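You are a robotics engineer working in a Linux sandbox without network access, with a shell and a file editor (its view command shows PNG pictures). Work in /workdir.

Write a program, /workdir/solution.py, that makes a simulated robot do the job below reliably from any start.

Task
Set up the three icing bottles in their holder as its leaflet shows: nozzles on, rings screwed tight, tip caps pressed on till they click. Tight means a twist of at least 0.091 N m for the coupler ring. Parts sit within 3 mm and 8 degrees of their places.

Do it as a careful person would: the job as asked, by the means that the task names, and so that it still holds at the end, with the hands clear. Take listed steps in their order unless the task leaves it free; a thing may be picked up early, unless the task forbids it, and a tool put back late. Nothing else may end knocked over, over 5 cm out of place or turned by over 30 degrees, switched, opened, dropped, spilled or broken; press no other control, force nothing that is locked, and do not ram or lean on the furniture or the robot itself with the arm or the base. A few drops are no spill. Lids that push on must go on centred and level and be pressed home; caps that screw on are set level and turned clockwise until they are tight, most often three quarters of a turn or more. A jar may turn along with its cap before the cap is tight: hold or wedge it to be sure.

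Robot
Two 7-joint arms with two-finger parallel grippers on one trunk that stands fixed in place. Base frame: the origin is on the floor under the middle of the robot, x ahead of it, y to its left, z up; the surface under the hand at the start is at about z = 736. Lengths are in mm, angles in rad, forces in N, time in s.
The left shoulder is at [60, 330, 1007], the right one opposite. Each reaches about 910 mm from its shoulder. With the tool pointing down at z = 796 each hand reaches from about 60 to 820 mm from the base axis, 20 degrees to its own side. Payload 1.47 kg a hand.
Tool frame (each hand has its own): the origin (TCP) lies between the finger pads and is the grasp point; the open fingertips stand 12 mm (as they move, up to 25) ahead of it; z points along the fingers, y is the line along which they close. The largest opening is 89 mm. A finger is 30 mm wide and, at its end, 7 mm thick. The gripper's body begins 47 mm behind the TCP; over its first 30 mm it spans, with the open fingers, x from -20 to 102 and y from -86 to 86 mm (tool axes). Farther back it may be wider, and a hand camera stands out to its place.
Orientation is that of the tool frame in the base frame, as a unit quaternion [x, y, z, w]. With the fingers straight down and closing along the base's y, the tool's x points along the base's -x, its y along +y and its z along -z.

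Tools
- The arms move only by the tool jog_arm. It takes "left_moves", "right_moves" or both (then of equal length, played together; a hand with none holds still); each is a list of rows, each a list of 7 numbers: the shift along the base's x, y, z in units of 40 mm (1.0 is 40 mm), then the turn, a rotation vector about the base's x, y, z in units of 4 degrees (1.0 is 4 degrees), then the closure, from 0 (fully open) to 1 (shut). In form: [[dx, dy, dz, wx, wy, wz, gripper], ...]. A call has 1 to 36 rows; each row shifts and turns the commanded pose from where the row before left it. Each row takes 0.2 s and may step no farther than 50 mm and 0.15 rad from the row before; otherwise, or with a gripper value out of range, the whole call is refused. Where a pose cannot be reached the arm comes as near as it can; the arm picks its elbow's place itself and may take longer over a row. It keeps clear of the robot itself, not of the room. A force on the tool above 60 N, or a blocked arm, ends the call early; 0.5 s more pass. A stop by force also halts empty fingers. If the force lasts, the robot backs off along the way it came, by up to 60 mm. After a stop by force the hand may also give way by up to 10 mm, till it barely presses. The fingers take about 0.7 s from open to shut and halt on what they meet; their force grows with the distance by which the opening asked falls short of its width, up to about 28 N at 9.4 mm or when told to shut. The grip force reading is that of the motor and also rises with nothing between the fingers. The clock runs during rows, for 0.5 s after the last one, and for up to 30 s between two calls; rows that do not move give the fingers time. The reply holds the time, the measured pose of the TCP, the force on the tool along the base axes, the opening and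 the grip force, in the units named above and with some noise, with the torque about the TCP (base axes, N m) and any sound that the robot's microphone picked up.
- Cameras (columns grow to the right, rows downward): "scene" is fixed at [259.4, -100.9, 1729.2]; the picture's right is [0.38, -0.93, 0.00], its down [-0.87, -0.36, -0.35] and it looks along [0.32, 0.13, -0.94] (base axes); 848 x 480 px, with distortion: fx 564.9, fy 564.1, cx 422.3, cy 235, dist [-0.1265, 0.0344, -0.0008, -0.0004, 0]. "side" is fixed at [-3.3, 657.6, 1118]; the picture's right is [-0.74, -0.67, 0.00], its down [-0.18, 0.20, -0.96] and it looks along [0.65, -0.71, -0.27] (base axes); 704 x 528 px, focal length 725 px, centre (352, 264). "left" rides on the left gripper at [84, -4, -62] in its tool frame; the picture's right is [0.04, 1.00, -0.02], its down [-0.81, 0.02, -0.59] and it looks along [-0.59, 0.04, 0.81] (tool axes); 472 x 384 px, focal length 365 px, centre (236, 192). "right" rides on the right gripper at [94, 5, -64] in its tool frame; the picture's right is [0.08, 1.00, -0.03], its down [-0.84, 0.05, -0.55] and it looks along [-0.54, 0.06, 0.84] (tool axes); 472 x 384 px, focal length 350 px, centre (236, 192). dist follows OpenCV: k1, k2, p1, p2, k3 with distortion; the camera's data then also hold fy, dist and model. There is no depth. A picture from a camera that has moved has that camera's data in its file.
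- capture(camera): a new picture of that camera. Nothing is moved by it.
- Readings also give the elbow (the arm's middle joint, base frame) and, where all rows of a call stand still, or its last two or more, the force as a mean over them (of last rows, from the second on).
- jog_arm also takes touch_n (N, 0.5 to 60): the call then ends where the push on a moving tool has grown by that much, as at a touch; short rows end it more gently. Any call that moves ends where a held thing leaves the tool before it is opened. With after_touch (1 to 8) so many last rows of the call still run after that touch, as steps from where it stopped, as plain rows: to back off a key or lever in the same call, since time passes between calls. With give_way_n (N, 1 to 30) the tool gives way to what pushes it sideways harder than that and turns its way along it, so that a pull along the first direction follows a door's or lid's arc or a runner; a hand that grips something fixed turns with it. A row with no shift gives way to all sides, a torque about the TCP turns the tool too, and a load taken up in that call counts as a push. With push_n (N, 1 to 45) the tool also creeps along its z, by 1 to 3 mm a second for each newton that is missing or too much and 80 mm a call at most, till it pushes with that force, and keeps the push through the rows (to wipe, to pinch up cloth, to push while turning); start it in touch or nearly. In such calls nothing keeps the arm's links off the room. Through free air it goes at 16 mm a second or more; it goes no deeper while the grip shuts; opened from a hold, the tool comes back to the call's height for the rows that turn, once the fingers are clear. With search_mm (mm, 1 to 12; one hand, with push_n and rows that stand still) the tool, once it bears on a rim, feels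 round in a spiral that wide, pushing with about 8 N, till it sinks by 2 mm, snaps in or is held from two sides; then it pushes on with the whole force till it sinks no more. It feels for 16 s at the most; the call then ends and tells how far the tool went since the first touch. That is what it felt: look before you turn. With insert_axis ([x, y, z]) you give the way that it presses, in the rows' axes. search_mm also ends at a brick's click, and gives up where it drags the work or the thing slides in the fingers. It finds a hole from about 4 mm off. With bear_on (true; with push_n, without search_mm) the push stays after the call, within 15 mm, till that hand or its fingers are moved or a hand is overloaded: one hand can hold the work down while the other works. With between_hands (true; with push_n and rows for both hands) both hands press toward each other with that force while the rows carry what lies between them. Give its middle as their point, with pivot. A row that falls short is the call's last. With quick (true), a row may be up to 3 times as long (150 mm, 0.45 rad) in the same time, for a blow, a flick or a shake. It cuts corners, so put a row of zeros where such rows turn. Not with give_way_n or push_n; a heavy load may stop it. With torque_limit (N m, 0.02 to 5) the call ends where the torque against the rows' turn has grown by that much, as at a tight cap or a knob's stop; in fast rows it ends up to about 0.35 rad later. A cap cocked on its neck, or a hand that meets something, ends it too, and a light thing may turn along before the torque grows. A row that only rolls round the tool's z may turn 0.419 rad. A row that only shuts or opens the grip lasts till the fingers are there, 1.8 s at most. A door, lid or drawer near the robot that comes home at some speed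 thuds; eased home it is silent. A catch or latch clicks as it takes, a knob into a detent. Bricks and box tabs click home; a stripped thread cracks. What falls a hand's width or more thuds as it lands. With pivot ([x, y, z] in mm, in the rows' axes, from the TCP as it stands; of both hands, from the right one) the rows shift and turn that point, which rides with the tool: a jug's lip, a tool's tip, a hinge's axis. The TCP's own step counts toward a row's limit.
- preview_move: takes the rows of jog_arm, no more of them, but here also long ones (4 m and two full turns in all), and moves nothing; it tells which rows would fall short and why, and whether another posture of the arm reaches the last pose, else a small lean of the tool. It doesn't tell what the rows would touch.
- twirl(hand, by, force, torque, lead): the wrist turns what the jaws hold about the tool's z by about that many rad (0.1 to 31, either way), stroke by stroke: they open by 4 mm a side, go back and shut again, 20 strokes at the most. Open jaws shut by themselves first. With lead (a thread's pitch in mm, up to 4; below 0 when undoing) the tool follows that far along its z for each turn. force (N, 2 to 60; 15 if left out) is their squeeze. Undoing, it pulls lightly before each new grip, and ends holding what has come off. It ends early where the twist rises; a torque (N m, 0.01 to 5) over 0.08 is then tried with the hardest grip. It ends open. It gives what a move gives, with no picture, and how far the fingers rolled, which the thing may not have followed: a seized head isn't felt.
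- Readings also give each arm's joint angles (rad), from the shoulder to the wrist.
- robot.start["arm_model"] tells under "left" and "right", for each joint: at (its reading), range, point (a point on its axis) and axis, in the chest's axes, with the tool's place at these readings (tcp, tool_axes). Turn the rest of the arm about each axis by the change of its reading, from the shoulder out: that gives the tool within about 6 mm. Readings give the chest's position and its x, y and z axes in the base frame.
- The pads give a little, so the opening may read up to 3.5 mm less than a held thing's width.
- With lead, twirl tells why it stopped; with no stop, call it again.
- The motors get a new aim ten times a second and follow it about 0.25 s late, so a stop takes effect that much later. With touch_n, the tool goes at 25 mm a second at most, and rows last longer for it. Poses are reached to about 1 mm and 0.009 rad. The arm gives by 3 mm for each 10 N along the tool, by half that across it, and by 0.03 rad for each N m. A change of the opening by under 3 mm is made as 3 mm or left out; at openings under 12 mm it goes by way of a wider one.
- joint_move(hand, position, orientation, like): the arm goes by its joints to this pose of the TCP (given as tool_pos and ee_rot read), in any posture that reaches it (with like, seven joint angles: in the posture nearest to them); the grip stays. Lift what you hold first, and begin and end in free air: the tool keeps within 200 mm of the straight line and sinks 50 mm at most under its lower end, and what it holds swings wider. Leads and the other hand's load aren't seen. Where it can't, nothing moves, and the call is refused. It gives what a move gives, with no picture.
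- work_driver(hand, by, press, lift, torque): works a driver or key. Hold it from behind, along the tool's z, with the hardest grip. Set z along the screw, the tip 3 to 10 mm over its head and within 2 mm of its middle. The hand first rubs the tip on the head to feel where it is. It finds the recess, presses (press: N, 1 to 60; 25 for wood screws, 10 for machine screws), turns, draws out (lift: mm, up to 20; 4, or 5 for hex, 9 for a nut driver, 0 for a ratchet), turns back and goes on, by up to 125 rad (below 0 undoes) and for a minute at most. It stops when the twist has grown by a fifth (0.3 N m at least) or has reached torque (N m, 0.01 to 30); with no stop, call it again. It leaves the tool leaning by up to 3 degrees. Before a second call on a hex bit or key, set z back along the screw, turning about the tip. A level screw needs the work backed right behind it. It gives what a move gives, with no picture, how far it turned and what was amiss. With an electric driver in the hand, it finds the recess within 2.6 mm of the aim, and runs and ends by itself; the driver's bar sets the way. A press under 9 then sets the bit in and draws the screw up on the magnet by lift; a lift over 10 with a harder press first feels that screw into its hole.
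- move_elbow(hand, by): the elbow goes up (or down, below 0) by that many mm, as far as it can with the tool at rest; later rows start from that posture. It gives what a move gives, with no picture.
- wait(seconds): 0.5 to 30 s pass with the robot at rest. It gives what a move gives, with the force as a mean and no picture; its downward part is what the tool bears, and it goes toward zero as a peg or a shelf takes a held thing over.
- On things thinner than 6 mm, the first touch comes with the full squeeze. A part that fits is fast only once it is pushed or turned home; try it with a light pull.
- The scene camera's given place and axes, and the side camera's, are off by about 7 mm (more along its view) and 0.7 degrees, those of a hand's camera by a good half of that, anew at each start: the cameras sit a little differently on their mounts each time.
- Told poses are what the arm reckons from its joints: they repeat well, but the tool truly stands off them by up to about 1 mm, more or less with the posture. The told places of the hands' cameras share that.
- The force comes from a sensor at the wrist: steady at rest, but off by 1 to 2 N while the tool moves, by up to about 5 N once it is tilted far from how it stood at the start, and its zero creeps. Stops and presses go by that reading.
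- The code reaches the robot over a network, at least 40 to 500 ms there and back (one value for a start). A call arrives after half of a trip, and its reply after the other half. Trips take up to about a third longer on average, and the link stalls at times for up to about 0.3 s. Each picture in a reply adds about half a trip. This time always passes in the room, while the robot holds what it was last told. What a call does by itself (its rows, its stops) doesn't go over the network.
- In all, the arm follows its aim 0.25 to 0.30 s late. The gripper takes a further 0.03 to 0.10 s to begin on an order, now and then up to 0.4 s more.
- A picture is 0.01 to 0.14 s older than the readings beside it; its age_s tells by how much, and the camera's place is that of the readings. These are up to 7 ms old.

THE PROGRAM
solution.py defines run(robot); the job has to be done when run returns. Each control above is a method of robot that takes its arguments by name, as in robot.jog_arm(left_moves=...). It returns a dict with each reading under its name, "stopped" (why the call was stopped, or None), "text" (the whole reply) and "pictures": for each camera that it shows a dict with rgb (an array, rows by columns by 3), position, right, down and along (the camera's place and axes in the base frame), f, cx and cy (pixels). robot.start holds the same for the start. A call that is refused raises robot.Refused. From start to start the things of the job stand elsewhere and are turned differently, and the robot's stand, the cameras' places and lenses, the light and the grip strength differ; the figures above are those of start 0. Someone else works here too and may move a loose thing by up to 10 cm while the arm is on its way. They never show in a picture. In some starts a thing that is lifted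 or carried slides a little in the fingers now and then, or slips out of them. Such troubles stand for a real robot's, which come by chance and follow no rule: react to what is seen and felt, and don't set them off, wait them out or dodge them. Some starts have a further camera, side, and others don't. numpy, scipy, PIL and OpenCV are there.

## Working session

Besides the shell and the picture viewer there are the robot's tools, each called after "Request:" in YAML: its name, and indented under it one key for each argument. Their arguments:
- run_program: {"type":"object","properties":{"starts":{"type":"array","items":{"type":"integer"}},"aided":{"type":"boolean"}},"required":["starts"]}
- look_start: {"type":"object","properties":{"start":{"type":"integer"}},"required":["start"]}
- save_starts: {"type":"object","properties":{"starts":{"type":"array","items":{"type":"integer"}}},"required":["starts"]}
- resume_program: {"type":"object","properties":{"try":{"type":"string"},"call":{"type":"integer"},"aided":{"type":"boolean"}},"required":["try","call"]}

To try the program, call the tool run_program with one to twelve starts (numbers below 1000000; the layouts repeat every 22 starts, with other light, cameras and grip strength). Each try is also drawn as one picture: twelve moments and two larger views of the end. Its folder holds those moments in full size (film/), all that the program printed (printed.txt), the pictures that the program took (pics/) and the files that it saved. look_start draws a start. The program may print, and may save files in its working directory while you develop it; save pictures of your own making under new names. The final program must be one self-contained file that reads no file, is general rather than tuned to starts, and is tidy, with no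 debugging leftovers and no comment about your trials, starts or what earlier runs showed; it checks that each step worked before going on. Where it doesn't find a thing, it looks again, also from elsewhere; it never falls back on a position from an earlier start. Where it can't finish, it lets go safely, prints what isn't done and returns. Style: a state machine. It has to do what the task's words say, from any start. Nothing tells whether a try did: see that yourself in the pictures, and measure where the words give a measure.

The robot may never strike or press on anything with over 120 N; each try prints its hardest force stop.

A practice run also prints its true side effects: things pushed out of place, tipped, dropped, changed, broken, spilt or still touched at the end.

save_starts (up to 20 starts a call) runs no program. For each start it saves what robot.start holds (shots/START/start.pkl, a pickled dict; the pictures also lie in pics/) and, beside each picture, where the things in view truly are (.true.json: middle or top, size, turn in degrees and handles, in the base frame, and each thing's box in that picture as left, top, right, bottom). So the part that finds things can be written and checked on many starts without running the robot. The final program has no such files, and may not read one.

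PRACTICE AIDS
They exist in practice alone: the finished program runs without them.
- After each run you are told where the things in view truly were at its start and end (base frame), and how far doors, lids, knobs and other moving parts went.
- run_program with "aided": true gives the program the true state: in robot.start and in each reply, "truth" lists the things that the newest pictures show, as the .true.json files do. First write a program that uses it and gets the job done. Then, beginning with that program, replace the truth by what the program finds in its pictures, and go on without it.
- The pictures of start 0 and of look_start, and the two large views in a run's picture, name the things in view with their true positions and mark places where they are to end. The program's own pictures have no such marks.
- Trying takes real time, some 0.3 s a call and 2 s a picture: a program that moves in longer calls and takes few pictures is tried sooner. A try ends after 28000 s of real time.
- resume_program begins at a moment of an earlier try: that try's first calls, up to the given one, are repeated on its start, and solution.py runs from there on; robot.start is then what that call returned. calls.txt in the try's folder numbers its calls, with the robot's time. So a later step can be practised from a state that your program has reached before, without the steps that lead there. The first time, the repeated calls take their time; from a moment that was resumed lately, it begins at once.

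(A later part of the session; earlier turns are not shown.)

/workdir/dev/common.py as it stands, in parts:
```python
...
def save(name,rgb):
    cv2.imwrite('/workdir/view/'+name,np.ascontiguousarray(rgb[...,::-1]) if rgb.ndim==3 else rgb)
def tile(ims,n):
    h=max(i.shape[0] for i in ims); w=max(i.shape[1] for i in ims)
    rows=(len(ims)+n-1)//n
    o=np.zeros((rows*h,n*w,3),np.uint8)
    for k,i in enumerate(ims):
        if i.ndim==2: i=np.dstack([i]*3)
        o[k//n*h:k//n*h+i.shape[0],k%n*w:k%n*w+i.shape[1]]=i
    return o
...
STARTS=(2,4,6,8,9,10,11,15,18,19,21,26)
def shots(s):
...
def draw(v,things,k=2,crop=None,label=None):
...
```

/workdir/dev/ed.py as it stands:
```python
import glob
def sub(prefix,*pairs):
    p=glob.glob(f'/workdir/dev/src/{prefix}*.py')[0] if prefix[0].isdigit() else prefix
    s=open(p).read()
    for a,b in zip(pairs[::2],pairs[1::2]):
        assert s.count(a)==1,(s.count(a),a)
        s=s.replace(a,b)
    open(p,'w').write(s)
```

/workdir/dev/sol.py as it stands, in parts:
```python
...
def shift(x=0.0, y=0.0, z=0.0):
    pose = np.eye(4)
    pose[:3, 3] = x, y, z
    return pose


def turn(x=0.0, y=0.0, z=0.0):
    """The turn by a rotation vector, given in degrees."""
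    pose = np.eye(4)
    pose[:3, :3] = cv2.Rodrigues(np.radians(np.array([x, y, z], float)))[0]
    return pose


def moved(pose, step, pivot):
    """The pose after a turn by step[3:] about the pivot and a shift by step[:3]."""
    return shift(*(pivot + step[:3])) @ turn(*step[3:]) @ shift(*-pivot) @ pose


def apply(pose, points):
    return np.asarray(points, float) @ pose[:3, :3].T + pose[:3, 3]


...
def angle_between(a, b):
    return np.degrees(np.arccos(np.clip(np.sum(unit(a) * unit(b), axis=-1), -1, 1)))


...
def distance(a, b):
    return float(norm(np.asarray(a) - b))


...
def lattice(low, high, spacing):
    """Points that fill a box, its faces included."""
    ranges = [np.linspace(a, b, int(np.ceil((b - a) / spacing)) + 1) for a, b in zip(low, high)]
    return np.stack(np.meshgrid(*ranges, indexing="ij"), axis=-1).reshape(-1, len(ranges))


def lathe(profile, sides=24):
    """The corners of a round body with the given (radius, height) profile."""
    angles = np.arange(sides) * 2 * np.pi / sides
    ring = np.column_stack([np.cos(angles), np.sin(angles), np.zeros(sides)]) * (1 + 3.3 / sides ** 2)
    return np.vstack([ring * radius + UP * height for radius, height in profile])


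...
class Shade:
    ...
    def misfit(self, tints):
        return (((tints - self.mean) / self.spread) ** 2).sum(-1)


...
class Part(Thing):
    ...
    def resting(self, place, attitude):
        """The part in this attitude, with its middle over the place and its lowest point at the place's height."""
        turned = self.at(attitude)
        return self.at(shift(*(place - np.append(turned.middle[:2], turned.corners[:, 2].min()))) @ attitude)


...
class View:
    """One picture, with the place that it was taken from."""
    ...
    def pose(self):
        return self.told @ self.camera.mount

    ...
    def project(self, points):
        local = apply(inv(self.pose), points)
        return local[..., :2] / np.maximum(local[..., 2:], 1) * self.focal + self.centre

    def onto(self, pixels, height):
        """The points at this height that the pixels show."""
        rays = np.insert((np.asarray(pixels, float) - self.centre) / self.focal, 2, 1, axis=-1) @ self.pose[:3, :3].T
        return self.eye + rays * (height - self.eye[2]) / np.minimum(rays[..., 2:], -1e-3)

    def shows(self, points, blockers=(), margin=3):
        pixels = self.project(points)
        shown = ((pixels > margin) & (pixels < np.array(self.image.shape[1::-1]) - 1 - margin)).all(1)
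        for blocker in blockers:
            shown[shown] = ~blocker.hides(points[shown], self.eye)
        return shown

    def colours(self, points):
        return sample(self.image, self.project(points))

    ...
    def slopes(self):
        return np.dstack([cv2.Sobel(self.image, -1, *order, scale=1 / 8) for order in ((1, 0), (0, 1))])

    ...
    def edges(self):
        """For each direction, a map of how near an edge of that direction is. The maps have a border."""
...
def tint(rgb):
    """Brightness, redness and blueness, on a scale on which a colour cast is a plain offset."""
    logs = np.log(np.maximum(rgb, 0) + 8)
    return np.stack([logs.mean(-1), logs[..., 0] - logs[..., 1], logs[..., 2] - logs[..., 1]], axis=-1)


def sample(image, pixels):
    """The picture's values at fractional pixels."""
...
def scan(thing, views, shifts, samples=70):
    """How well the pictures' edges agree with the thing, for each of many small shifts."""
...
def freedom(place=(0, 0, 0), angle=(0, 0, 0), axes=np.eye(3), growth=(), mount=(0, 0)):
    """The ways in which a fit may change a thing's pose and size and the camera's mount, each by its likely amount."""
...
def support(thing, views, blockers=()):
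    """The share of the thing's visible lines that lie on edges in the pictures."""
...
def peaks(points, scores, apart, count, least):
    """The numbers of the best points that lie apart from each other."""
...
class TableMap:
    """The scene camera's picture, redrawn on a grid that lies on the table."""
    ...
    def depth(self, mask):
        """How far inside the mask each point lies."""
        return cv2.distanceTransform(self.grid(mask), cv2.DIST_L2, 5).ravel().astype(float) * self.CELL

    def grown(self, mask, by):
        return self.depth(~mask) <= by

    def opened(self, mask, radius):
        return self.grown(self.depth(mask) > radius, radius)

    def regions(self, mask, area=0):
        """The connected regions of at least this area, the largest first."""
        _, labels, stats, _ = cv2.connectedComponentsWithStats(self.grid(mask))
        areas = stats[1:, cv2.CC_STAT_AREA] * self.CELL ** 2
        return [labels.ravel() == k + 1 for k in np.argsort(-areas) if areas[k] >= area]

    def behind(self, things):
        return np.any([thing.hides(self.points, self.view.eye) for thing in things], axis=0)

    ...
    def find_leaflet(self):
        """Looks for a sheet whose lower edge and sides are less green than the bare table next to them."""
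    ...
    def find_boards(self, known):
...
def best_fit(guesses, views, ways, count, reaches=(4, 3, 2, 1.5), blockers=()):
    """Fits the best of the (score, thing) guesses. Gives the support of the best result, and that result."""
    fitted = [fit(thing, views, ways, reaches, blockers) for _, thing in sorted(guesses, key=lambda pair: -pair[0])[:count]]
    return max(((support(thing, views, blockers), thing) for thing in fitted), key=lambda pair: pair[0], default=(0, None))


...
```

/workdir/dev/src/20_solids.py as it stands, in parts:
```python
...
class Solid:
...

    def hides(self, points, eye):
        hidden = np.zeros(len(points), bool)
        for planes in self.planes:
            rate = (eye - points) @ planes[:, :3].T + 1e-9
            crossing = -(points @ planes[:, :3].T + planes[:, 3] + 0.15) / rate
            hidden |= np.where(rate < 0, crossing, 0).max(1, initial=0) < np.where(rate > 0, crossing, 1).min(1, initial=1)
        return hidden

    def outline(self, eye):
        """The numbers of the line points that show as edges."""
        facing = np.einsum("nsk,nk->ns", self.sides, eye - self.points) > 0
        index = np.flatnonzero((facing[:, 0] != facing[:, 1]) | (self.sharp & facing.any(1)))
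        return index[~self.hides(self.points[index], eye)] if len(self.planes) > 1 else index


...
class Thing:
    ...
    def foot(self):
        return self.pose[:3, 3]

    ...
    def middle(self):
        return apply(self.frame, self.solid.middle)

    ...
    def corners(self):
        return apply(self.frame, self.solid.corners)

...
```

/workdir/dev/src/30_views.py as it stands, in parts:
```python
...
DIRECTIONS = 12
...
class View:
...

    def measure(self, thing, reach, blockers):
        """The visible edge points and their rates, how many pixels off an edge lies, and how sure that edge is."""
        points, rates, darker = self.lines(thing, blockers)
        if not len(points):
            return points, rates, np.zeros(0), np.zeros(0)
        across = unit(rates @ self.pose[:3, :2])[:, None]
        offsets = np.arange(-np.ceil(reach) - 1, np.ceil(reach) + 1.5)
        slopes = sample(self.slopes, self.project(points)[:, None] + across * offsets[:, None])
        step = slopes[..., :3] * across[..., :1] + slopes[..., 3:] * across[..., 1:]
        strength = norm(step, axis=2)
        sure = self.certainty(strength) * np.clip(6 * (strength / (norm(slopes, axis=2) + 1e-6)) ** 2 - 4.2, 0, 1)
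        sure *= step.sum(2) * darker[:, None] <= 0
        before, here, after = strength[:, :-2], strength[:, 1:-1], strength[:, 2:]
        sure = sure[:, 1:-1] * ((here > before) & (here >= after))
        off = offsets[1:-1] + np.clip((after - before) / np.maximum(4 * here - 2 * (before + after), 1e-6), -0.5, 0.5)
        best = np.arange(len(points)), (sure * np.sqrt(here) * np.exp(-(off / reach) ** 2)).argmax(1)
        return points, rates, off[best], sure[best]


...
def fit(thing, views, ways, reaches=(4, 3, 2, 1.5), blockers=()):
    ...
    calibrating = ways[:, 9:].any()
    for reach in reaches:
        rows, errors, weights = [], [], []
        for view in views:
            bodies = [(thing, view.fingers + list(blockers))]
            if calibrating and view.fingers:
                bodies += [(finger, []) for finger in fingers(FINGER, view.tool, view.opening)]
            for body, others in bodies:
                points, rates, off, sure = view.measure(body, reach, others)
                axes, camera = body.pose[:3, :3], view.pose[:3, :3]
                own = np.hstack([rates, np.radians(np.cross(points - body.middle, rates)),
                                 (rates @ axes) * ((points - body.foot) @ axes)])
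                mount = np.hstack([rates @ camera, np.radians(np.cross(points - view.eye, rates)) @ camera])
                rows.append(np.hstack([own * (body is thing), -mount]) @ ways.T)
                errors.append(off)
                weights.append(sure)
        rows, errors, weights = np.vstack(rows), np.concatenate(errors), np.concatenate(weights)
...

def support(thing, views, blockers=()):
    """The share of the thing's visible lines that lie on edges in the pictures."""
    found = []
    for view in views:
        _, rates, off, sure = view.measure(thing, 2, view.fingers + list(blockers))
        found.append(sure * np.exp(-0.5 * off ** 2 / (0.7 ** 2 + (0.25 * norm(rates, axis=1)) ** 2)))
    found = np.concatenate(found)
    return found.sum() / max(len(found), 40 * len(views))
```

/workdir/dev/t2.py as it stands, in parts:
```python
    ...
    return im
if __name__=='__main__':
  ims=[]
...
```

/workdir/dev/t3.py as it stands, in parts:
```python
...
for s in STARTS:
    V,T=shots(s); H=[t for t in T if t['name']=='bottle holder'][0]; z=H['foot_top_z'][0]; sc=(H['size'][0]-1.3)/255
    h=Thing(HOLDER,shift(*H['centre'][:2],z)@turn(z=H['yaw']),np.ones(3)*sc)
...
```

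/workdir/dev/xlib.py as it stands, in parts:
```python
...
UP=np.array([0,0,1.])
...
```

```bash
cd /workdir/dev && python3 - <<'EOF'
from ed import sub
sub('40','''        for region in self.regions(self.opened(self.wood & ~self.grown(self.behind(known), 4), 8), 12000):
            centre, sides, yaw = cv2.minAreaRect(self.points[region, :2].astype(np.float32))
            guess = Thing(BOARD, shift(*centre, self.height) @ turn(z=yaw), np.append(np.divide(sides, 200), 1))
            board = fit(guess, [self.view], BOARD_WAYS, (9, 6, 4, 3, 2), known)
            if support(board, [self.view], known) > 0.35:
                boards.append(board)
''','''        for region in self.regions(self.opened(self.wood & ~self.grown(self.behind(known), 6), 6), 12000):
            guesses = []
            for yaw in range(0, 90, 2):
                low, high = np.percentile(apply(turn(z=-yaw), self.points[region]), (2, 98), axis=0)
                size = np.append((high - low)[:2] / 190, 1)
                guesses.append((-size.prod(), Thing(BOARD, turn(z=yaw) @ shift(*(low + high) / 2), size)))
            score, board = best_fit(guesses, [self.view], BOARD_WAYS, 4, (7, 5, 3, 2), known)
            if score > 0.35:
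                boards.append(board)
''')
sub('30','''    def lines(self, thing''','''    @cached_property
    def roundness(self):
        """A map of where edges of all directions lie close together, as they do around a small thing."""
        maps = [cv2.blur(edges[BORDER:-BORDER, BORDER:-BORDER], (self.window,) * 2) for edges in self.edges]
        return np.sort(maps, axis=0)[:DIRECTIONS * 2 // 3].mean(0)

    @property
    def window(self):
        return 19 if self.tool is None else 39

    @cached_property
    def background(self):
        """Each pixel's tint, and how likely the table or wood is to have it."""
        tints = tint(self.image) - self.camera.table
        return tints, np.exp(-TABLE_SHADE.misfit(tints) / 2) + np.exp(-WOOD_SHADE.misfit(tints) / 2) + 0.02

    def share(self, shade):
        """A map of how much of each pixel's neighbourhood has this shade."""
        tints, background = self.background
        likely = np.exp(-shade.misfit(tints) / 2)
        return cv2.GaussianBlur((likely / (likely + background)).astype(np.float32), (0, 0), self.window / 6)

    def lines(self, thing''')
EOF
cat > src/45_world.py <<'EOF'
class World:
    """What is known of the table and of the things on it. A part whose place is unknown has no pose."""
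    SURE = 0.5

    def __init__(self, holder, leaflet):
        self.holder, self.leaflet = holder, leaflet
        self.boards, self.parts = [], []
        self.clutter = np.zeros((0, 3))

    @property
    def table(self):
        return self.holder.foot[2]

    @property
    def scale(self):
        return self.holder.size[0]

    def located(self, but=()):
        return [part for part in self.parts if part.pose is not None and part not in but]

    def things(self, but=()):
        return [thing for thing in [self.holder, self.leaflet] + self.boards if thing not in but] + self.located(but)

    def ground(self, points):
        """The height of the top on which a part at each point would rest."""
        heights = np.full(len(points), self.table)
        for thing in self.boards + [self.holder]:
            over = (abs(apply(inv(thing.frame), points)) < thing.solid.corners.max(0))[:, :2].all(1)
            heights[over] = thing.corners[:, 2].max()
        local = apply(inv(self.holder.frame), points)[:, None, :2]
        heights[(abs(local - SOCKETS[:, :2]) < 18).all(2).any(1)] = self.table + SOCKETS[0, 2] * self.scale
        return heights

    def likely_places(self, part, views, centre, radius):
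        """Free places at which the pictures show something of the part's colour."""
        places = lattice(centre - [radius, radius, 0], centre + [radius, radius, 0], 5)
        places[:, 2] = self.ground(places)
        taken = np.vstack([apply(self.holder.frame, DOTS)] + [other.middle for other in self.located(but=[part])])
        places = places[norm(places[:, None, :2] - taken[:, :2], axis=2).min(1) > 16]
        points = places + UP * 0.6 * part.solid.middle[2]
        scores = np.ones(len(places))
        for view in views:
            likeness = view.share(part.kind.shades[part.colour]) * np.sqrt(view.roundness + 0.02 * part.kind.square)
            shown = view.shows(points, view.fingers + [self.leaflet], margin=8)
            scores *= (sample(likeness, view.project(points)) * shown) ** (1 / len(views))
        return places[peaks(places, scores, part.solid.radius, 5, max(0.002, 0.15 * scores.max()))]

    def examine(self, part, views, place):
        """The support of the pose near this place in which the part best matches the pictures, and that part."""
        reach = 0.45 * part.solid.radius + 8
        shifts = lattice([-reach, -reach, 0], [reach, reach, 0], 2)
        around = lathe([(part.solid.radius, 0)], 12) + place
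        shifts = np.vstack([shifts + UP * (height - place[2]) for height in {place[2], *self.ground(around)}])
        others = self.things(but=[part] + self.boards)
        results = []
        for tilt in part.kind.tilts:
            guesses = []
            for yaw in range(0, 360 if tilt % 180 else 90 if part.kind.square else 1, 10):
                guess = part.resting(place, turn(z=yaw) @ turn(y=tilt))
                scores = scan(guess, views, shifts)
                guesses += [(scores[k], guess.at(shift(*shifts[k]) @ guess.pose)) for k in peaks(shifts, scores, 3, 2, 0.25)]
            results.append(best_fit(guesses, views, freedom((3, 3, 3), (1, 1, 6)), 3, blockers=others))
            if 0.25 < results[-1][0] < 0.8:
                leaning = [(0, results[-1][1].at(moved(results[-1][1].pose, np.append([0, 0, 0], lean), results[-1][1].middle)))
                           for lean in lathe([(14, 0)], 4)]
                score, thing = best_fit(leaning, views, freedom((4, 4, 4), (12, 12, 12)), 4, (5, 4, 3, 2, 1.5), others)
                results.append((score - 0.06, thing))
        return max(results, key=lambda pair: pair[0])

    def colour_misfits(self, part, views, others):
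        """For each colour of the part's kind, how badly it agrees with the pictures."""
        points = apply(part.frame, part.solid.skins[0])
        tints = []
        for view in views:
            shown = points[view.shows(points, view.fingers + others + [part])]
            if len(shown):
                tints.append(np.median(view.tints(0.85 * shown + 0.15 * shown.mean(0)), axis=0))
        return {colour: shade.misfit(np.mean(tints, axis=0)) if tints else np.inf for colour, shade in part.kind.shades.items()}

    def search(self, part, views, centre, radius):
        """Looks for the part around the centre, and notes its pose if it is there."""
        best = self.SURE
        for place in self.likely_places(part, views, centre, radius):
            score, found = self.examine(part, views, place)
            if score > best:
                misfits = self.colour_misfits(found, views, self.located(but=[part]))
                free = all(distance(found.middle, other.middle) > 0.7 * other.solid.radius for other in self.located(but=[part]))
                if free and misfits[part.colour] <= min(14, *misfits.values()):
                    best, part.pose = score, found.pose
            if best > 0.7:
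                break
        return best > self.SURE


EOF
cat > t_parts.py <<'EOF'
from common import *; from sol import *; import time,sys
NAME={'star':'gold','writing':'silver','leaf':'black','coupler':'white'}
def setup(s):
    V,T=shots(s); m=TableMap(V[1],736.); H=[t for t in T if t['name']=='bottle holder'][0]
    h=Thing(HOLDER,shift(*H['centre'][:2],H['foot_top_z'][0])@turn(z=H['yaw']),np.ones(3)*H['size'][0]/255)
    for vs in (V[2:5],V[7:10]):
        h=fit(h,vs,freedom((20,20,20),(0,0,5),growth=[[.05]*3],mount=(5,.5)),(30,20,14,9,6,4,3,2,1.5,1.5))
        P=m.points[m.depth(m.bare)>25]
        vs[0].camera.table=np.median(np.vstack([tint(v.colours(P[v.shows(P,v.fingers)])) for v in vs]),0)
    fit(h,[V[1]],freedom(mount=(8,.7)),(12,9,6,4,3,2))
    m=TableMap(V[1],h.foot[2]); l=replace(m.find_leaflet()[1],solid=LEAFLET); W=World(h,l); W.boards=m.find_boards([h,l])
    W.parts=[Part(k.solids[c],None,h.size,k,c) for k in(BOTTLE_KIND,CAP_KIND,RING_KIND,RING_KIND,RING_KIND,NOZZLE_KIND) for c in k.shades]
    return V,T,W,m
def match(p,T):
    c=[t for t in T if t['name'].endswith(p.kind.name) and NAME.get(t['name'].split()[0],t['name'].split()[0])==p.colour]
    t=min(c,key=lambda t:distance(t['centre'],p.middle)); return p.middle-t['centre'],t
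if __name__=='__main__':
  ims=[]
  ex=World.examine; log=[]
  def ex2(self,part,views,place):
    r=ex(self,part,views,place); log.append(r); return r
  World.examine=ex2
  for s in (list(map(int,sys.argv[1:])) or STARTS):
    V,T,W,m=setup(s); t0=time.time(); o=[]
    for vs in (V[5:7],V[10:12],V[12:14]):
        c=vs[0].onto(vs[0].centre,W.table)
        W.boards=[fit(b,vs,BOARD_WAYS,(9,6,4,2),W.things(but=W.boards)) for b in W.boards]
        for p in W.parts:
            if p.pose is None:
                log.clear(); ok=W.search(p,vs,c,230)
                fs=[r[0] for r in log if r[1] is not None and min(distance(r[1].middle,t['centre']) for t in T)>15]
                if max(fs,default=0)>.4: o.append(f'(false {p} {max(fs):.2f})')
                if ok:
                    e,t=match(p,T); sc=support(p,vs,W.things(but=[p]+W.boards))
                    if norm(e)>1.8 or abs(p.tilt-t['tilt'])>5 or sc<.68:
                        o.append(f'{p} {sc:.2f} {e.round(1)} tilt {p.tilt:.0f}/{t["tilt"]}')
                        r=75 if p.kind.square else 25; ims+=[draw(v,[p],1 if p.kind.square else 3,(p.middle,r),f'{s} {sc:.2f}') for v in vs]
    print(s,'%.1fs'%(time.time()-t0),'MISSING',[str(p) for p in W.parts if p.pose is None],'; '.join(o))
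  save('a.png',tile(ims,12))
EOF
python3 build.py && python3 t_parts.py
```

```text
2 12.3s MISSING [] pink bottle 0.67 [-1.2 -1.2  0.5] tilt 0/0; green bottle 0.60 [ 0.5 -0.5 -0.4] tilt 0/0; (false pink cap 0.77); (false blue cap 0.72); (false green cap 0.51); green cap 0.57 [-170.1  550.4   -7.2] tilt 168/0; (false white ring 0.65); white ring 0.65 [ 58.5 575.9   8.8] tilt 90/0; (false white ring 0.66); white ring 0.57 [ 64.4 595.7   8.7] tilt 90/0; (false white ring 0.66); (false gold nozzle 0.41); (false black nozzle 0.59); (false silver nozzle 0.58); pink cap 0.71 [-2.1  1.5  2.8] tilt 180/180; blue cap 0.83 [-0.7 -0.8  2.3] tilt 0/0; white ring 0.81 [-1.6  0.1  2.9] tilt 0/0; gold nozzle 0.74 [0.5 1.  1.7] tilt 0/0; black nozzle 0.79 [-1.  -1.   2.1] tilt 0/0; (false silver nozzle 0.49); silver nozzle 0.73 [-1.9 -0.4  2.1] tilt 0/0
4 11.6s MISSING [] green bottle 0.50 [0.5 1.3 0.5] tilt 0/0; (false pink cap 0.76); (false blue cap 0.76); (false green cap 0.58); green cap 0.64 [ 42.7 498.6   0.6] tilt 73/180; (false white ring 0.55); (false white ring 0.55); (false white ring 0.55); (false silver nozzle 0.49)
6 15.4s MISSING [] pink bottle 0.63 [-0.1  0.3 -0.5] tilt 0/0; blue bottle 0.54 [-0.4  1.5 -0.4] tilt 0/0; green bottle 0.57 [-0.8  0.5  0.1] tilt 0/0; (false pink cap 0.77); (false blue cap 0.74); (false green cap 0.75); green cap 0.75 [ 19.2 721.8   2.1] tilt 75/0; (false white ring 0.58); (false white ring 0.58); (false white ring 0.58); (false gold nozzle 0.56); (false silver nozzle 0.42); white ring 0.71 [-0.   0.6  1.7] tilt 0/0; white ring 0.68 [-0.4  1.3  1.6] tilt 0/0; silver nozzle 0.59 [-0.1  0.1  0.8] tilt 0/0
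8 17.8s MISSING [] (false pink bottle 0.43); pink bottle 0.60 [-0.3 -0.3 -0.3] tilt 0/0; (false blue bottle 0.45); blue bottle 0.64 [-0.  -0.7 -0.2] tilt 0/0; green bottle 0.54 [-0.1  0.3  0.3] tilt 0/0; (false pink cap 0.55); (false blue cap 0.70); (false green cap 0.60); (false gold nozzle 0.55); (false silver nozzle 0.48); white ring 0.68 [ 0.2 -0.3 -0.3] tilt 16/21
9 7.5s MISSING ['silver nozzle'] pink bottle 0.62 [-0.7 -0.3  0.3] tilt 0/0; green bottle 0.56 [ 0.3 -0.5  0.6] tilt 0/0; gold nozzle 0.67 [-0.3  0.6 -1.4] tilt 0/0
10 16.4s MISSING [] pink bottle 0.67 [-0.3  0.6 -0.4] tilt 0/0; green bottle 0.65 [ 0.1 -0.6  0.2] tilt 0/0; (false pink cap 0.69); pink cap 0.75 [127.6 490.1   0.3] tilt 75/0; (false blue cap 0.67); (false green cap 0.73); green cap 0.59 [154.4 583.3  -7.6] tilt 98/0; (false silver nozzle 0.55); (false gold nozzle 0.48); gold nozzle 0.55 [ 0.1 -0.1 -1.7] tilt 0/0; silver nozzle 0.63 [-0.6  0.8  0. ] tilt 0/0
11 12.8s MISSING [] (false blue bottle 0.48); blue bottle 0.57 [-0.2 -0.6  0.3] tilt 0/0; green bottle 0.58 [ 0.5 -0.2  0.2] tilt 0/0; (false pink cap 0.71); (false blue cap 0.72); (false green cap 0.72); (false gold nozzle 0.70); (false black nozzle 0.66); (false silver nozzle 0.70); gold nozzle 0.54 [-1.2 -0.3  0.3] tilt 102/102
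15 14.0s MISSING ['blue cap', 'gold nozzle'] pink bottle 0.58 [-0.1  0.4  1. ] tilt 0/0; blue bottle 0.64 [-0.8  1.   0.9] tilt 0/0; green bottle 0.57 [0.2 0.4 0.4] tilt 1/0; (false pink cap 0.71); pink cap 0.77 [-19.6 583.2   8.4] tilt 84/0; (false blue cap 0.66); (false green cap 0.54); (false white ring 0.56); white ring 0.62 [139.  404.   -1.9] tilt 83/0; (false white ring 0.64); white ring 0.55 [127.  420.    6.8] tilt 90/0; (false white ring 0.64); white ring 0.50 [104.4 430.7   4.5] tilt 90/0; (false gold nozzle 0.52); (false black nozzle 0.50); (false silver nozzle 0.44)
18 14.7s MISSING ['green bottle', 'pink cap', 'blue cap', 'green cap', 'white ring'] pink bottle 0.53 [-0.6 -0.1  0.6] tilt 0/0; (false pink cap 0.63); (false silver nozzle 0.57); (false green bottle 0.51); (false blue bottle 0.67); blue bottle 0.73 [ 102.2 -398.6  -30.8] tilt 91/0; (false green bottle 0.52); (false gold nozzle 0.55); gold nozzle 0.59 [-1.  -0.  -0.6] tilt 102/102
19 15.0s MISSING [] pink bottle 0.56 [ 0.7  0.1 -0.3] tilt 0/0; (false blue bottle 0.44); blue bottle 0.65 [-0.  -1.   0.1] tilt 0/0; green bottle 0.59 [ 0.5 -0.6 -0.2] tilt 0/0; (false pink cap 0.42); (false blue cap 0.74); (false green cap 0.69); (false white ring 0.44); (false white ring 0.44); (false white ring 0.44); (false gold nozzle 0.71); gold nozzle 0.71 [-19.5 218.7   0.2] tilt 0/0; (false black nozzle 0.72); (false silver nozzle 0.67); silver nozzle 0.50 [216.4 477.8  -5.3] tilt 0/0; pink cap 0.81 [ 1.1 -2.3  1. ] tilt 0/0; blue cap 0.77 [ 1.1 -2.2  1. ] tilt 0/0; green cap 0.74 [ 0.4 -2.1 -0.2] tilt 0/0; white ring 0.69 [ 1.4 -1.5  1.7] tilt 0/0; white ring 0.67 [ 0.3 -2.1  0.8] tilt 0/0; white ring 0.60 [ 0.6 -1.6  1.1] tilt 0/0; black nozzle 0.65 [-0.2 -1.7  0.9] tilt 0/0
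21 16.2s MISSING ['green bottle'] (false pink bottle 0.46); pink bottle 0.59 [-0.7 -0.1  0.9] tilt 0/0; (false blue bottle 0.47); blue bottle 0.55 [-0.4 -0.9 -0.1] tilt 90/90; (false pink cap 0.66); pink cap 0.66 [-18.5 435.3   1.6] tilt 90/0; (false green cap 0.51); (false white ring 0.46); (false white ring 0.46); (false white ring 0.46); (false gold nozzle 0.59); (false silver nozzle 0.44); gold nozzle 0.73 [-1.1 -0.  -2.1] tilt 0/0
26 14.3s MISSING ['green bottle'] pink bottle 0.60 [ 0.1  0.3 -0. ] tilt 0/0; (false blue bottle 0.42); blue bottle 0.65 [-0.2  0.3 -0.3] tilt 0/0; (false pink cap 0.78); (false blue cap 0.65); (false white ring 0.48); (false white ring 0.48); (false white ring 0.48); (false gold nozzle 0.40); (false black nozzle 0.41); (false silver nozzle 0.63); silver nozzle 0.69 [263.3 383.2  -9.6] tilt 13/0; green cap 0.59 [ 1.1 -1.  -0.7] tilt 90/90/workdir/dev/sol.py:723: RuntimeWarning: invalid value encountered in sqrt
  likeness = view.share(part.kind.shades[part.colour]) * np.sqrt(view.roundness + 0.02 * part.kind.square)
```

View /workdir/view/a.png

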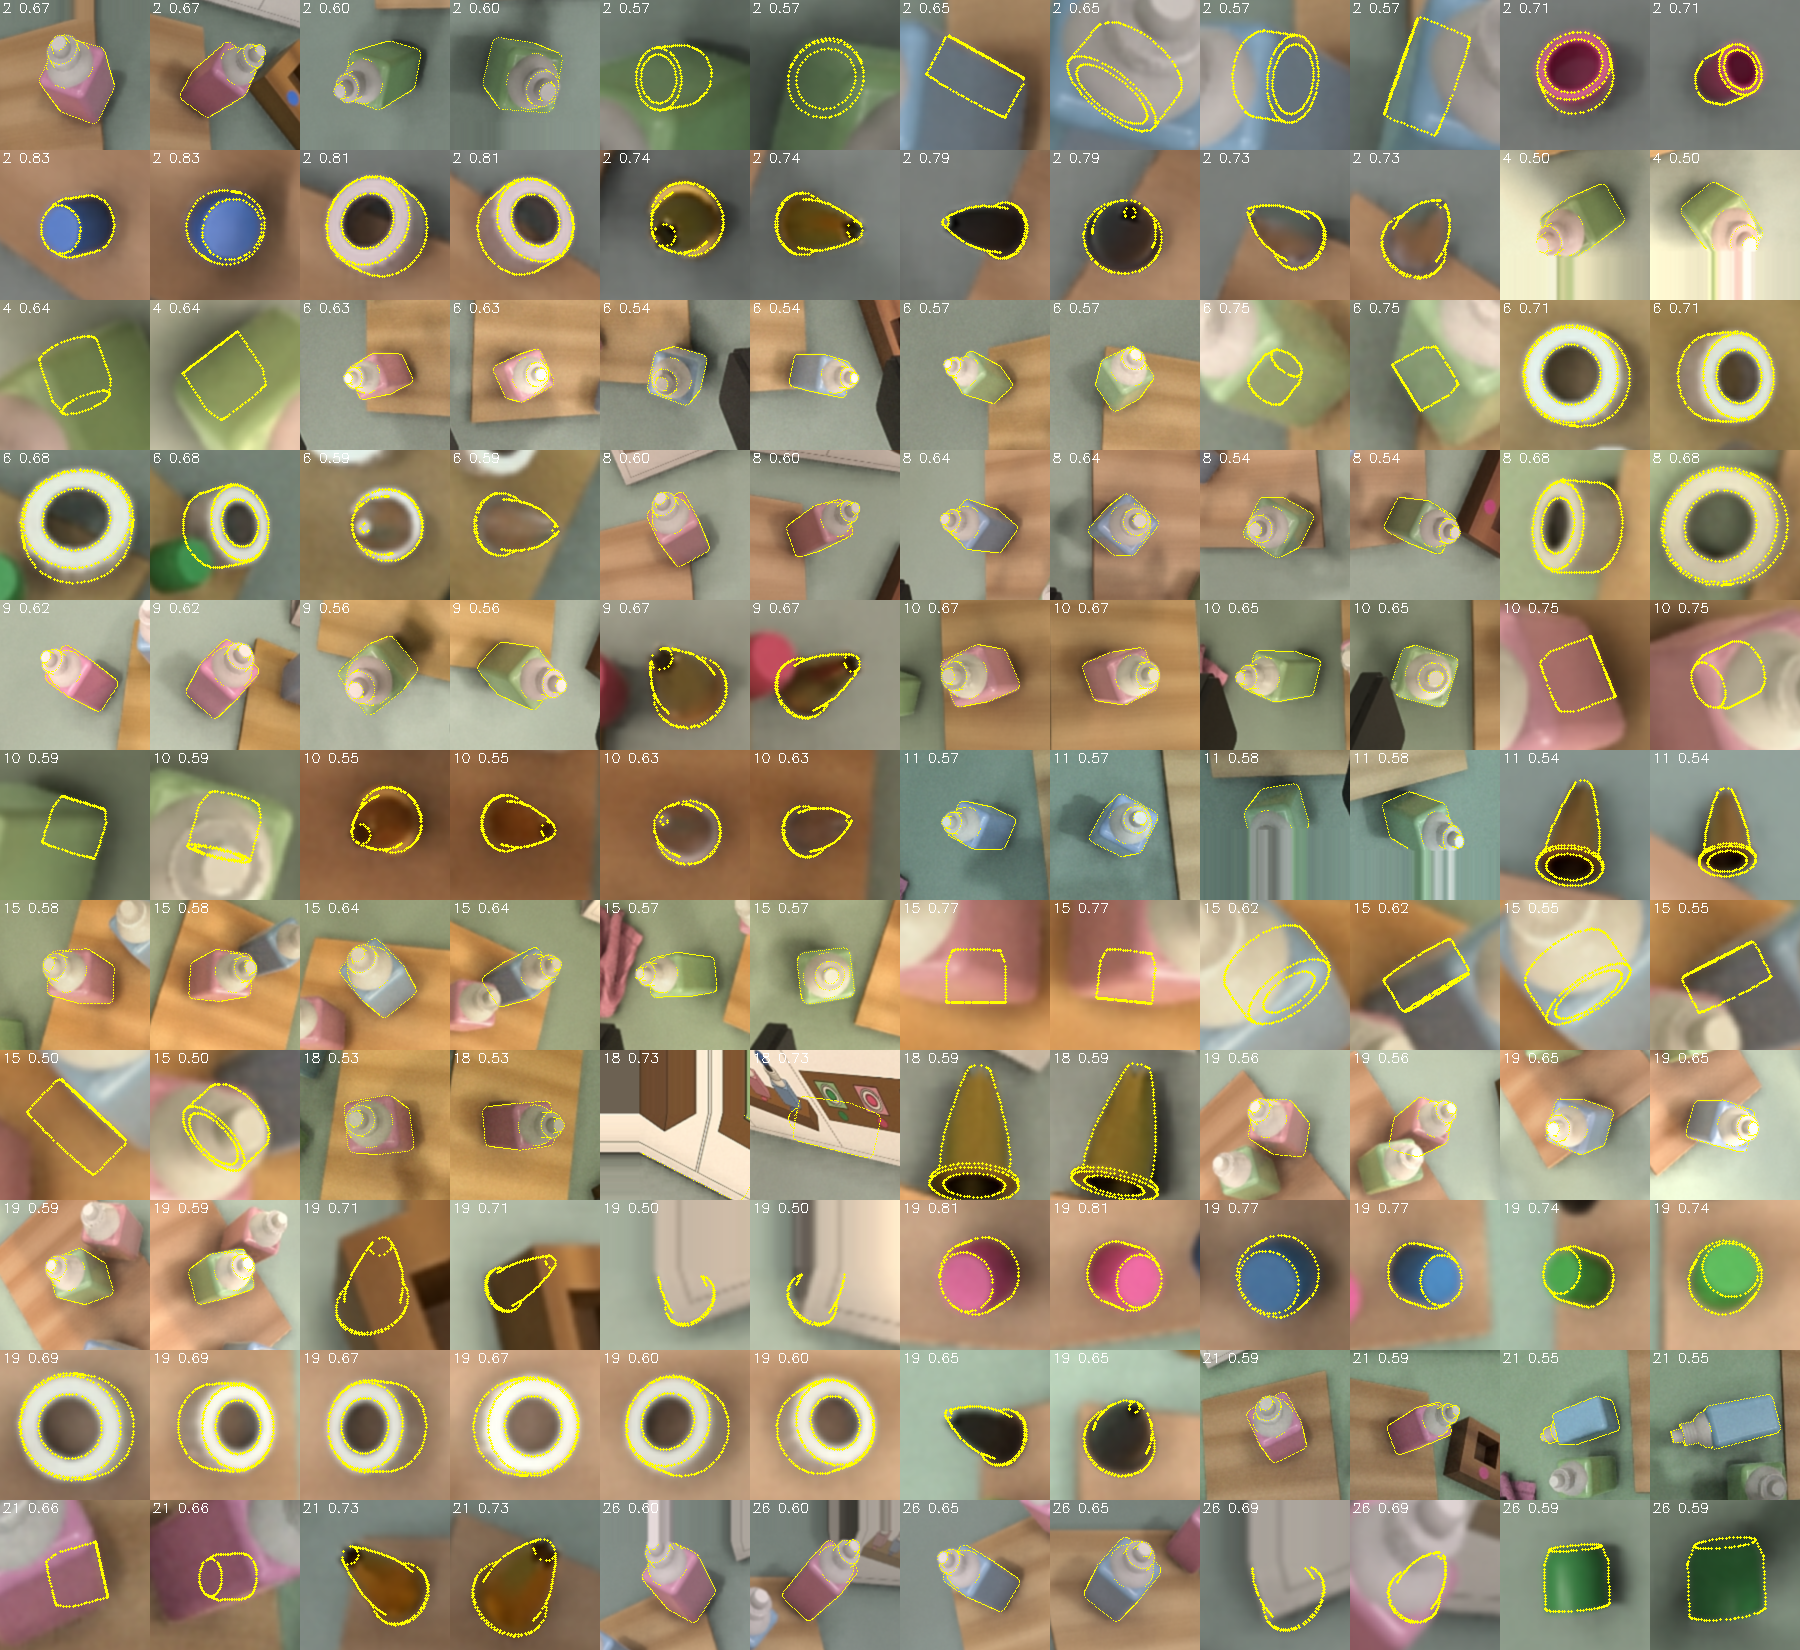

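```bash
cd /workdir/dev && python3 - <<'EOF'
from ed import sub
s=open('src/30_views.py').read()
a=s.index('def support')
s=s[:a]+'''def support(thing, views, blockers=()):
    """The share of the thing's outline and hollows that lies on edges. What is hidden counts half against it."""
    found = wanted = 0
    for view in views:
        points, _, darker = view.lines(thing)
        wanted += 0.5 * view.telling(thing, points, darker).sum()
        points, rates, darker, off, sure = view.measure(thing, 2, view.fingers + list(blockers))
        telling = view.telling(thing, points, darker)
        wanted += 0.5 * telling.sum()
        found += telling @ (sure * np.exp(-0.5 * off ** 2 / (0.8 ** 2 + (0.3 * norm(rates, axis=1)) ** 2)))
    return found / max(wanted, 1)


'''
open('src/30_views.py','w').write(s)
sub('30','''    def measure(self, thing, reach, blockers):
        """The visible edge points and their rates, how many pixels off an edge lies, and how sure that edge is."""''','''    def telling(self, thing, points, darker):
        """Which edge points belong to a hollow or to the outer outline."""
        return (darker != 0) | ~thing.hides(2 * points - self.eye, self.eye)

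    def measure(self, thing, reach, blockers):
        """The visible lines, with how many pixels off each point an edge lies and how sure that edge is."""''',
'return points, rates, np.zeros(0), np.zeros(0)','return points, rates, darker, np.zeros(0), np.zeros(0)',
'return points, rates, off[best]','return points, rates, darker, off[best]',
'points, rates, off, sure = view.measure(body','points, rates, _, off, sure = view.measure(body',
'[:DIRECTIONS * 2 // 3].mean(0)','[:DIRECTIONS * 2 // 3].mean(0).clip(0)')
sub('20','''    def hides(self, points, eye):
        local''','''    def swollen(self, by):
        """The thing, larger by about this much on every side."""
        larger = replace(self, size=self.size + 2 * by / np.ptp(self.solid.corners, axis=0))
        return larger.at(shift(*(self.middle - larger.middle)) @ self.pose)

    def hides(self, points, eye):
        local''')
sub('45','''    def ground(''','''    def blockers(self, but):
        return [thing.swollen(1.5) for thing in self.things(but + self.boards)]

    def ground(''','view.fingers + [self.leaflet], margin','view.fingers + self.blockers([part]), margin','others = self.things(but=[part] + self.boards)','others = self.blockers([part])')
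sub('t_parts.py','W.things(but=[p]+W.boards)','W.blockers([p])','norm(e)>1.8','norm(e)>3.5','''                    if norm''','''                    if p.kind is CAP_KIND or t['tilt']>5:
                        alt=[]
                        for tl in p.kind.tilts:
                            q=replace(p,kind=replace(p.kind,tilts=(tl,))); keep,p.pose=p.pose,None; c0=np.append(apply(keep,p.solid.middle)[:2],W.table); r=ex(W,q,vs,c0); p.pose=keep
                            if r[1] is not None and angle_between(r[1].axis,p.axis)>45: alt.append(r[0])
                        if sc-max(alt,default=0)<.15: o.append(f'<{p} {t["tilt"]} {sc:.2f} alt {max(alt):.2f}>')
                    if norm''')
EOF
python3 build.py && python3 t_parts.py
```

```text
2 9.2s MISSING [] green bottle 0.67 [ 0.5 -0.5 -0.4] tilt 0/0; <pink cap 180 0.71 alt 0.63>; pink cap 0.71 [-2.1  1.5  2.8] tilt 180/180
4 11.1s MISSING [] green bottle 0.51 [0.5 1.3 0.5] tilt 0/0; <green cap 180 0.68 alt 0.55>
6 13.1s MISSING [] blue bottle 0.57 [-0.4  1.5 -0.4] tilt 0/0; green bottle 0.66 [-0.8  0.5  0.1] tilt 0/0; (false silver nozzle 0.44)
8 14.5s MISSING [] pink bottle 0.66 [-0.3 -0.3 -0.3] tilt 0/0; green bottle 0.59 [-0.1  0.3  0.3] tilt 0/0; white ring 0.60 [ 0.5  1.2 -2.8] tilt 0/21
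9 11.2s MISSING [] green bottle 0.62 [ 0.3 -0.5  0.6] tilt 0/0; (false pink cap 0.48)
10 12.0s MISSING [] pink cap 0.56 [ 0.2  0.5 -0.7] tilt 0/0; <green cap 0 0.61 alt 0.47>; green cap 0.61 [ 0.6  0.2 -0.4] tilt 0/0; gold nozzle 0.58 [ 0.1 -0.1 -1.7] tilt 0/0; silver nozzle 0.64 [-0.5  0.7 -0. ] tilt 0/0
11 12.3s MISSING ['green bottle'] blue bottle 0.64 [-0.2 -0.6  0.3] tilt 0/0; <pink cap 0 0.70 alt 0.59>; gold nozzle 0.66 [-1.2 -0.4  0.3] tilt 102/102
15 11.7s MISSING [] green bottle 0.61 [0.2 0.4 0.4] tilt 1/0
18 17.1s MISSING ['blue bottle', 'green bottle'] pink bottle 0.63 [-0.6 -0.1  0.6] tilt 0/0; (false pink cap 0.42); <blue cap 0 0.70 alt 0.59>; gold nozzle 0.67 [-2.1 -0.6  0.3] tilt 102/102
19 11.9s MISSING [] pink bottle 0.64 [ 0.7  0.1 -0.3] tilt 0/0; white ring 0.62 [ 0.6 -1.6  1.1] tilt 0/0
21 16.7s MISSING ['green bottle'] blue bottle 0.55 [-0.4 -0.9 -0.1] tilt 90/90; (false pink cap 0.42); (false blue cap 0.46); (false green cap 0.51)
26 11.8s MISSING ['green bottle'] 
```

```bash
cd /workdir/dev && cat > t5.py <<'EOF'
from t_parts import *; import sol, collections
D=[setup(s) for s in STARTS]
B=np.array([[1,1,1],[1,-1,0],[1,1,-2]])/np.sqrt([[3],[2],[6]])
for V,T,W,m in D[:12:2]:
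    print([np.median(abs(v.slopes[...,:3]@B.T),(0,1)) for v in (V[1],V[3],V[8])])
raw={id(v):v.slopes for V,_,_,_ in D for v in V[2:]}
for wl,wc,a,b in [(1,1,1,6),(.7,1.6,1,6),(.6,2,1,6),(.6,2,.5,3),(.7,1.6,.5,3),(1,1,.5,3)]:
    M=(B.T@np.diag([wl,wc,wc])@B).astype(np.float32)
    View.certainty=lambda self,s:np.clip((s-2*self.grain-a)/(2*self.grain+b),0,1)
    R=collections.defaultdict(list)
    for V,T,W,m in D:
        for v in V[2:]:
            r=raw[id(v)]; v.__dict__['slopes']=np.dstack([r[...,:3]@M,r[...,3:]@M]); v.__dict__.pop('contrast',0); v.__dict__.pop('grain',0)
        left=[t for t in T]
        for p in W.parts:
            t=[t for t in left if t['name'].endswith(p.kind.name) and NAME.get(t['name'].split()[0],t['name'].split()[0])==p.colour][0]; left.remove(t)
            p.pose=shift(*t['centre'])@shift(z=-p.solid.middle[2]*W.scale)@turn(z=t['yaw']) if t['tilt']<3 else None
        for p in W.located():
            vs=V[5:7] if p.kind.square else V[10:12]
            if min(v.shows(p.corners,v.fingers).mean() for v in vs)<.98: continue
            q=fit(p,vs,freedom((3,3,3),(1,1,6)),(6,4,3,2,1.5),W.blockers([p]))
            R[p.kind.name+(' '+p.colour if p.colour in('silver','green') else '')].append([support(q,vs,W.blockers([p])),*(q.middle-p.middle)])
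    print(wl,wc,a,b,' | '.join(f'{k} {np.percentile(np.array(v)[:,0],(0,50))}' for k,v in R.items()))
    print('   ',' | '.join(f'{np.array(v)[:,3].mean():.2f} {np.array(v)[:,1:].std(0)}' for k,v in R.items()))
EOF
python3 t5.py
```

```text
[array([0.88, 0.2 , 0.2 ]), array([0.65, 0.14, 0.15]), array([0.77, 0.13, 0.13])]
[array([1.02, 0.2 , 0.2 ]), array([1.35, 0.31, 0.31]), array([1.18, 0.24, 0.25])]
[array([1.11, 0.23, 0.23]), array([0.9 , 0.18, 0.19]), array([0.79, 0.14, 0.15])]
[array([0.77, 0.17, 0.16]), array([1.29, 0.28, 0.28]), array([0.76, 0.12, 0.12])]
[array([0.66, 0.13, 0.13]), array([1.3 , 0.31, 0.34]), array([0.9 , 0.19, 0.2 ])]
[array([1.04, 0.25, 0.24]), array([1.27, 0.3 , 0.29]), array([0.92, 0.17, 0.18])]
1 1 1 6 bottle [0.31 0.75] | bottle green [0.44 0.61] | cap [0.55 0.85] | cap green [0.61 0.89] | ring [0.61 0.76] | nozzle [0.56 0.81] | nozzle silver [0.62 0.77]
    0.15 [0.41 0.75 0.54] | 0.10 [0.41 0.45 0.42] | 0.28 [0.58 0.74 0.85] | 0.34 [0.59 0.83 0.91] | 0.48 [0.69 0.73 1.02] | -0.37 [0.65 0.65 0.93] | -0.23 [0.8  0.84 0.94]
0.7 1.6 1 6 bottle [0.44 0.85] | bottle green [0.48 0.69] | cap [0.77 0.84] | cap green [0.67 0.86] | ring [0.65 0.79] | nozzle [0.54 0.81] | nozzle silver [0.67 0.79]
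    0.20 [0.4  0.76 0.48] | 0.07 [0.41 0.44 0.42] | 0.25 [0.57 0.7  0.88] | 0.21 [0.61 0.88 0.92] | 0.52 [0.69 0.73 1.03] | -0.34 [0.65 0.64 0.97] | -0.29 [0.74 0.83 0.84]
0.6 2 1 6 bottle [0.52 0.87] | bottle green [0.52 0.73] | cap [0.74 0.86] | cap green [0.67 0.82] | ring [0.68 0.81] | nozzle [0.52 0.81] | nozzle silver [0.67 0.77]
    0.23 [0.4  0.76 0.49] | 0.10 [0.42 0.45 0.39] | 0.22 [0.6  0.68 0.89] | 0.10 [0.6  0.84 0.9 ] | 0.55 [0.69 0.73 1.03] | -0.29 [0.65 0.66 0.98] | -0.34 [0.73 0.83 0.83]
0.6 2 0.5 3 bottle [0.66 0.89] | bottle green [0.64 0.79] | cap [0.74 0.86] | cap green [0.67 0.82] | ring [0.72 0.84] | nozzle [0.61 0.81] | nozzle silver [0.67 0.79]
    0.23 [0.4  0.76 0.49] | 0.09 [0.41 0.45 0.38] | 0.22 [0.6  0.68 0.88] | 0.10 [0.6  0.84 0.9 ] | 0.55 [0.69 0.73 1.04] | -0.30 [0.65 0.66 0.97] | -0.34 [0.73 0.83 0.83]
0.7 1.6 0.5 3 bottle [0.58 0.86] | bottle green [0.56 0.75] | cap [0.77 0.85] | cap green [0.67 0.86] | ring [0.68 0.82] | nozzle [0.63 0.81] | nozzle silver [0.69 0.81]
    0.20 [0.4  0.76 0.48] | 0.06 [0.41 0.44 0.41] | 0.25 [0.57 0.7  0.88] | 0.21 [0.61 0.88 0.92] | 0.52 [0.69 0.73 1.03] | -0.34 [0.65 0.64 0.97] | -0.28 [0.75 0.83 0.84]
1 1 0.5 3 bottle [0.39 0.79] | bottle green [0.49 0.66] | cap [0.62 0.85] | cap green [0.64 0.89] | ring [0.61 0.77] | nozzle [0.63 0.81] | nozzle silver [0.68 0.78]
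    0.13 [0.41 0.75 0.53] | 0.09 [0.41 0.45 0.4 ] | 0.28 [0.58 0.74 0.85] | 0.34 [0.59 0.83 0.91] | 0.48 [0.69 0.73 1.02] | -0.37 [0.65 0.65 0.93] | -0.22 [0.8  0.84 0.94]
```

```bash
cd /workdir/dev && python3 - <<'EOF'
from ed import sub
sub('30','''        return np.dstack([cv2.Sobel(self.image,''','''        """The colour's slopes to the right and downward. Hue counts more than brightness, which shadows change."""
        vivid = 2 * self.image - 1.4 * self.image.mean(2, keepdims=True)
        return np.dstack([cv2.Sobel(vivid,''','self.grain - 1) / (2 * self.grain + 6)','self.grain - 0.5) / (2 * self.grain + 3)')
EOF
python3 build.py && python3 t_parts.py && cat > t6.py <<'EOF'
from t_parts import *
ims=[]
for s,name in ((2,'pink cap'),(4,'green cap'),(11,'gold nozzle'),(18,'gold nozzle'),(26,'green cap'),(8,'white ring')):
    V,T,W,m=setup(s); p=[p for p in W.parts if str(p)==name][0]; t=[t for t in T if t.get('tilt',0)>5 and t['name'].endswith(p.kind.name)][0]
    vs=V[12:14]; sc,q=W.examine(p,vs,np.append(t['centre'][:2],W.table)); print(s,sc,q.middle-t['centre'],q.tilt,t['tilt'])
    for v in vs:
        P,r,d,off,sure=v.measure(q,3,[]); k=(d!=0)&(sure>.5)
        if k.any(): print('  hollow inward',np.median((off*d/norm(r,axis=1))[k]))
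        ims+=[draw(v,[],4,(q.middle,27)),draw(v,[q],4,(q.middle,27))]
save('a.png',tile(ims,8))
EOF
python3 t6.py
```

```text
2 9.7s MISSING [] <pink cap 180 0.79 alt 0.72>; pink cap 0.79 [-1.5  1.5  6.2] tilt 3/180
4 10.5s MISSING [] <green cap 180 0.78 alt 0.70>
6 10.7s MISSING [] (false silver nozzle 0.44); <green cap 0 0.72 alt 0.59>; gold nozzle 0.64 [-0.7 -0.3  1.9] tilt 0/0
8 12.5s MISSING [] 
9 10.3s MISSING [] (false pink cap 0.47)
10 10.3s MISSING [] gold nozzle 0.63 [ 0.1  0.2 -2.1] tilt 0/0
11 10.2s MISSING [] green bottle 0.61 [ 0.6 -0.4  0.4] tilt 0/0; gold nozzle 0.66 [-1.4 -0.3  0.2] tilt 102/102; silver nozzle 0.67 [ 1.  -0.2 -0.2] tilt 0/0
15 9.9s MISSING [] (false pink cap 0.46)
18 10.1s MISSING [] blue bottle 0.66 [-0.8 -0.4 -0.2] tilt 0/0; gold nozzle 0.64 [-2.8 -0.6  0.5] tilt 102/102
19 11.6s MISSING [] silver nozzle 0.68 [ 0.6 -2.6 -0.1] tilt 0/0
21 12.5s MISSING [] green bottle 0.66 [ 0.2 -0.   0.5] tilt 0/0; gold nozzle 0.68 [-0.8 -0.2 -2.9] tilt 0/0
26 9.3s MISSING [] 
2 0.7435803115872938 [-1.57  0.01  1.13] 179.8415316359034 180
  hollow inward 0.6552167633595913
  hollow inward 0.7476886471623143
4 0.894181297891095 [ 0.65 -0.13  2.92] 0.090482962292178 180
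11 0.6413292438249144 [-0.37 -0.14 -0.29] 101.82564013247598 102
  hollow inward -0.23098945625213113
  hollow inward -0.14467356521008168
18 0.6968236152712665 [-1.09  0.08 -1.  ] 101.84811500740282 102
  hollow inward 0.1165415989638338
  hollow inward -0.0450528137280022
26 0.8643799787417601 [ 1.12 -0.54 -2.02] 89.84586248069886 90
  hollow inward -0.15868814023339442
  hollow inward -0.2428379680779023
8 0.6295995863042985 [ 0.24 -0.12 -0.13] 15.709243523713454 21
  hollow inward 0.30319904062760683
  hollow inward 0.5988128796764238
```

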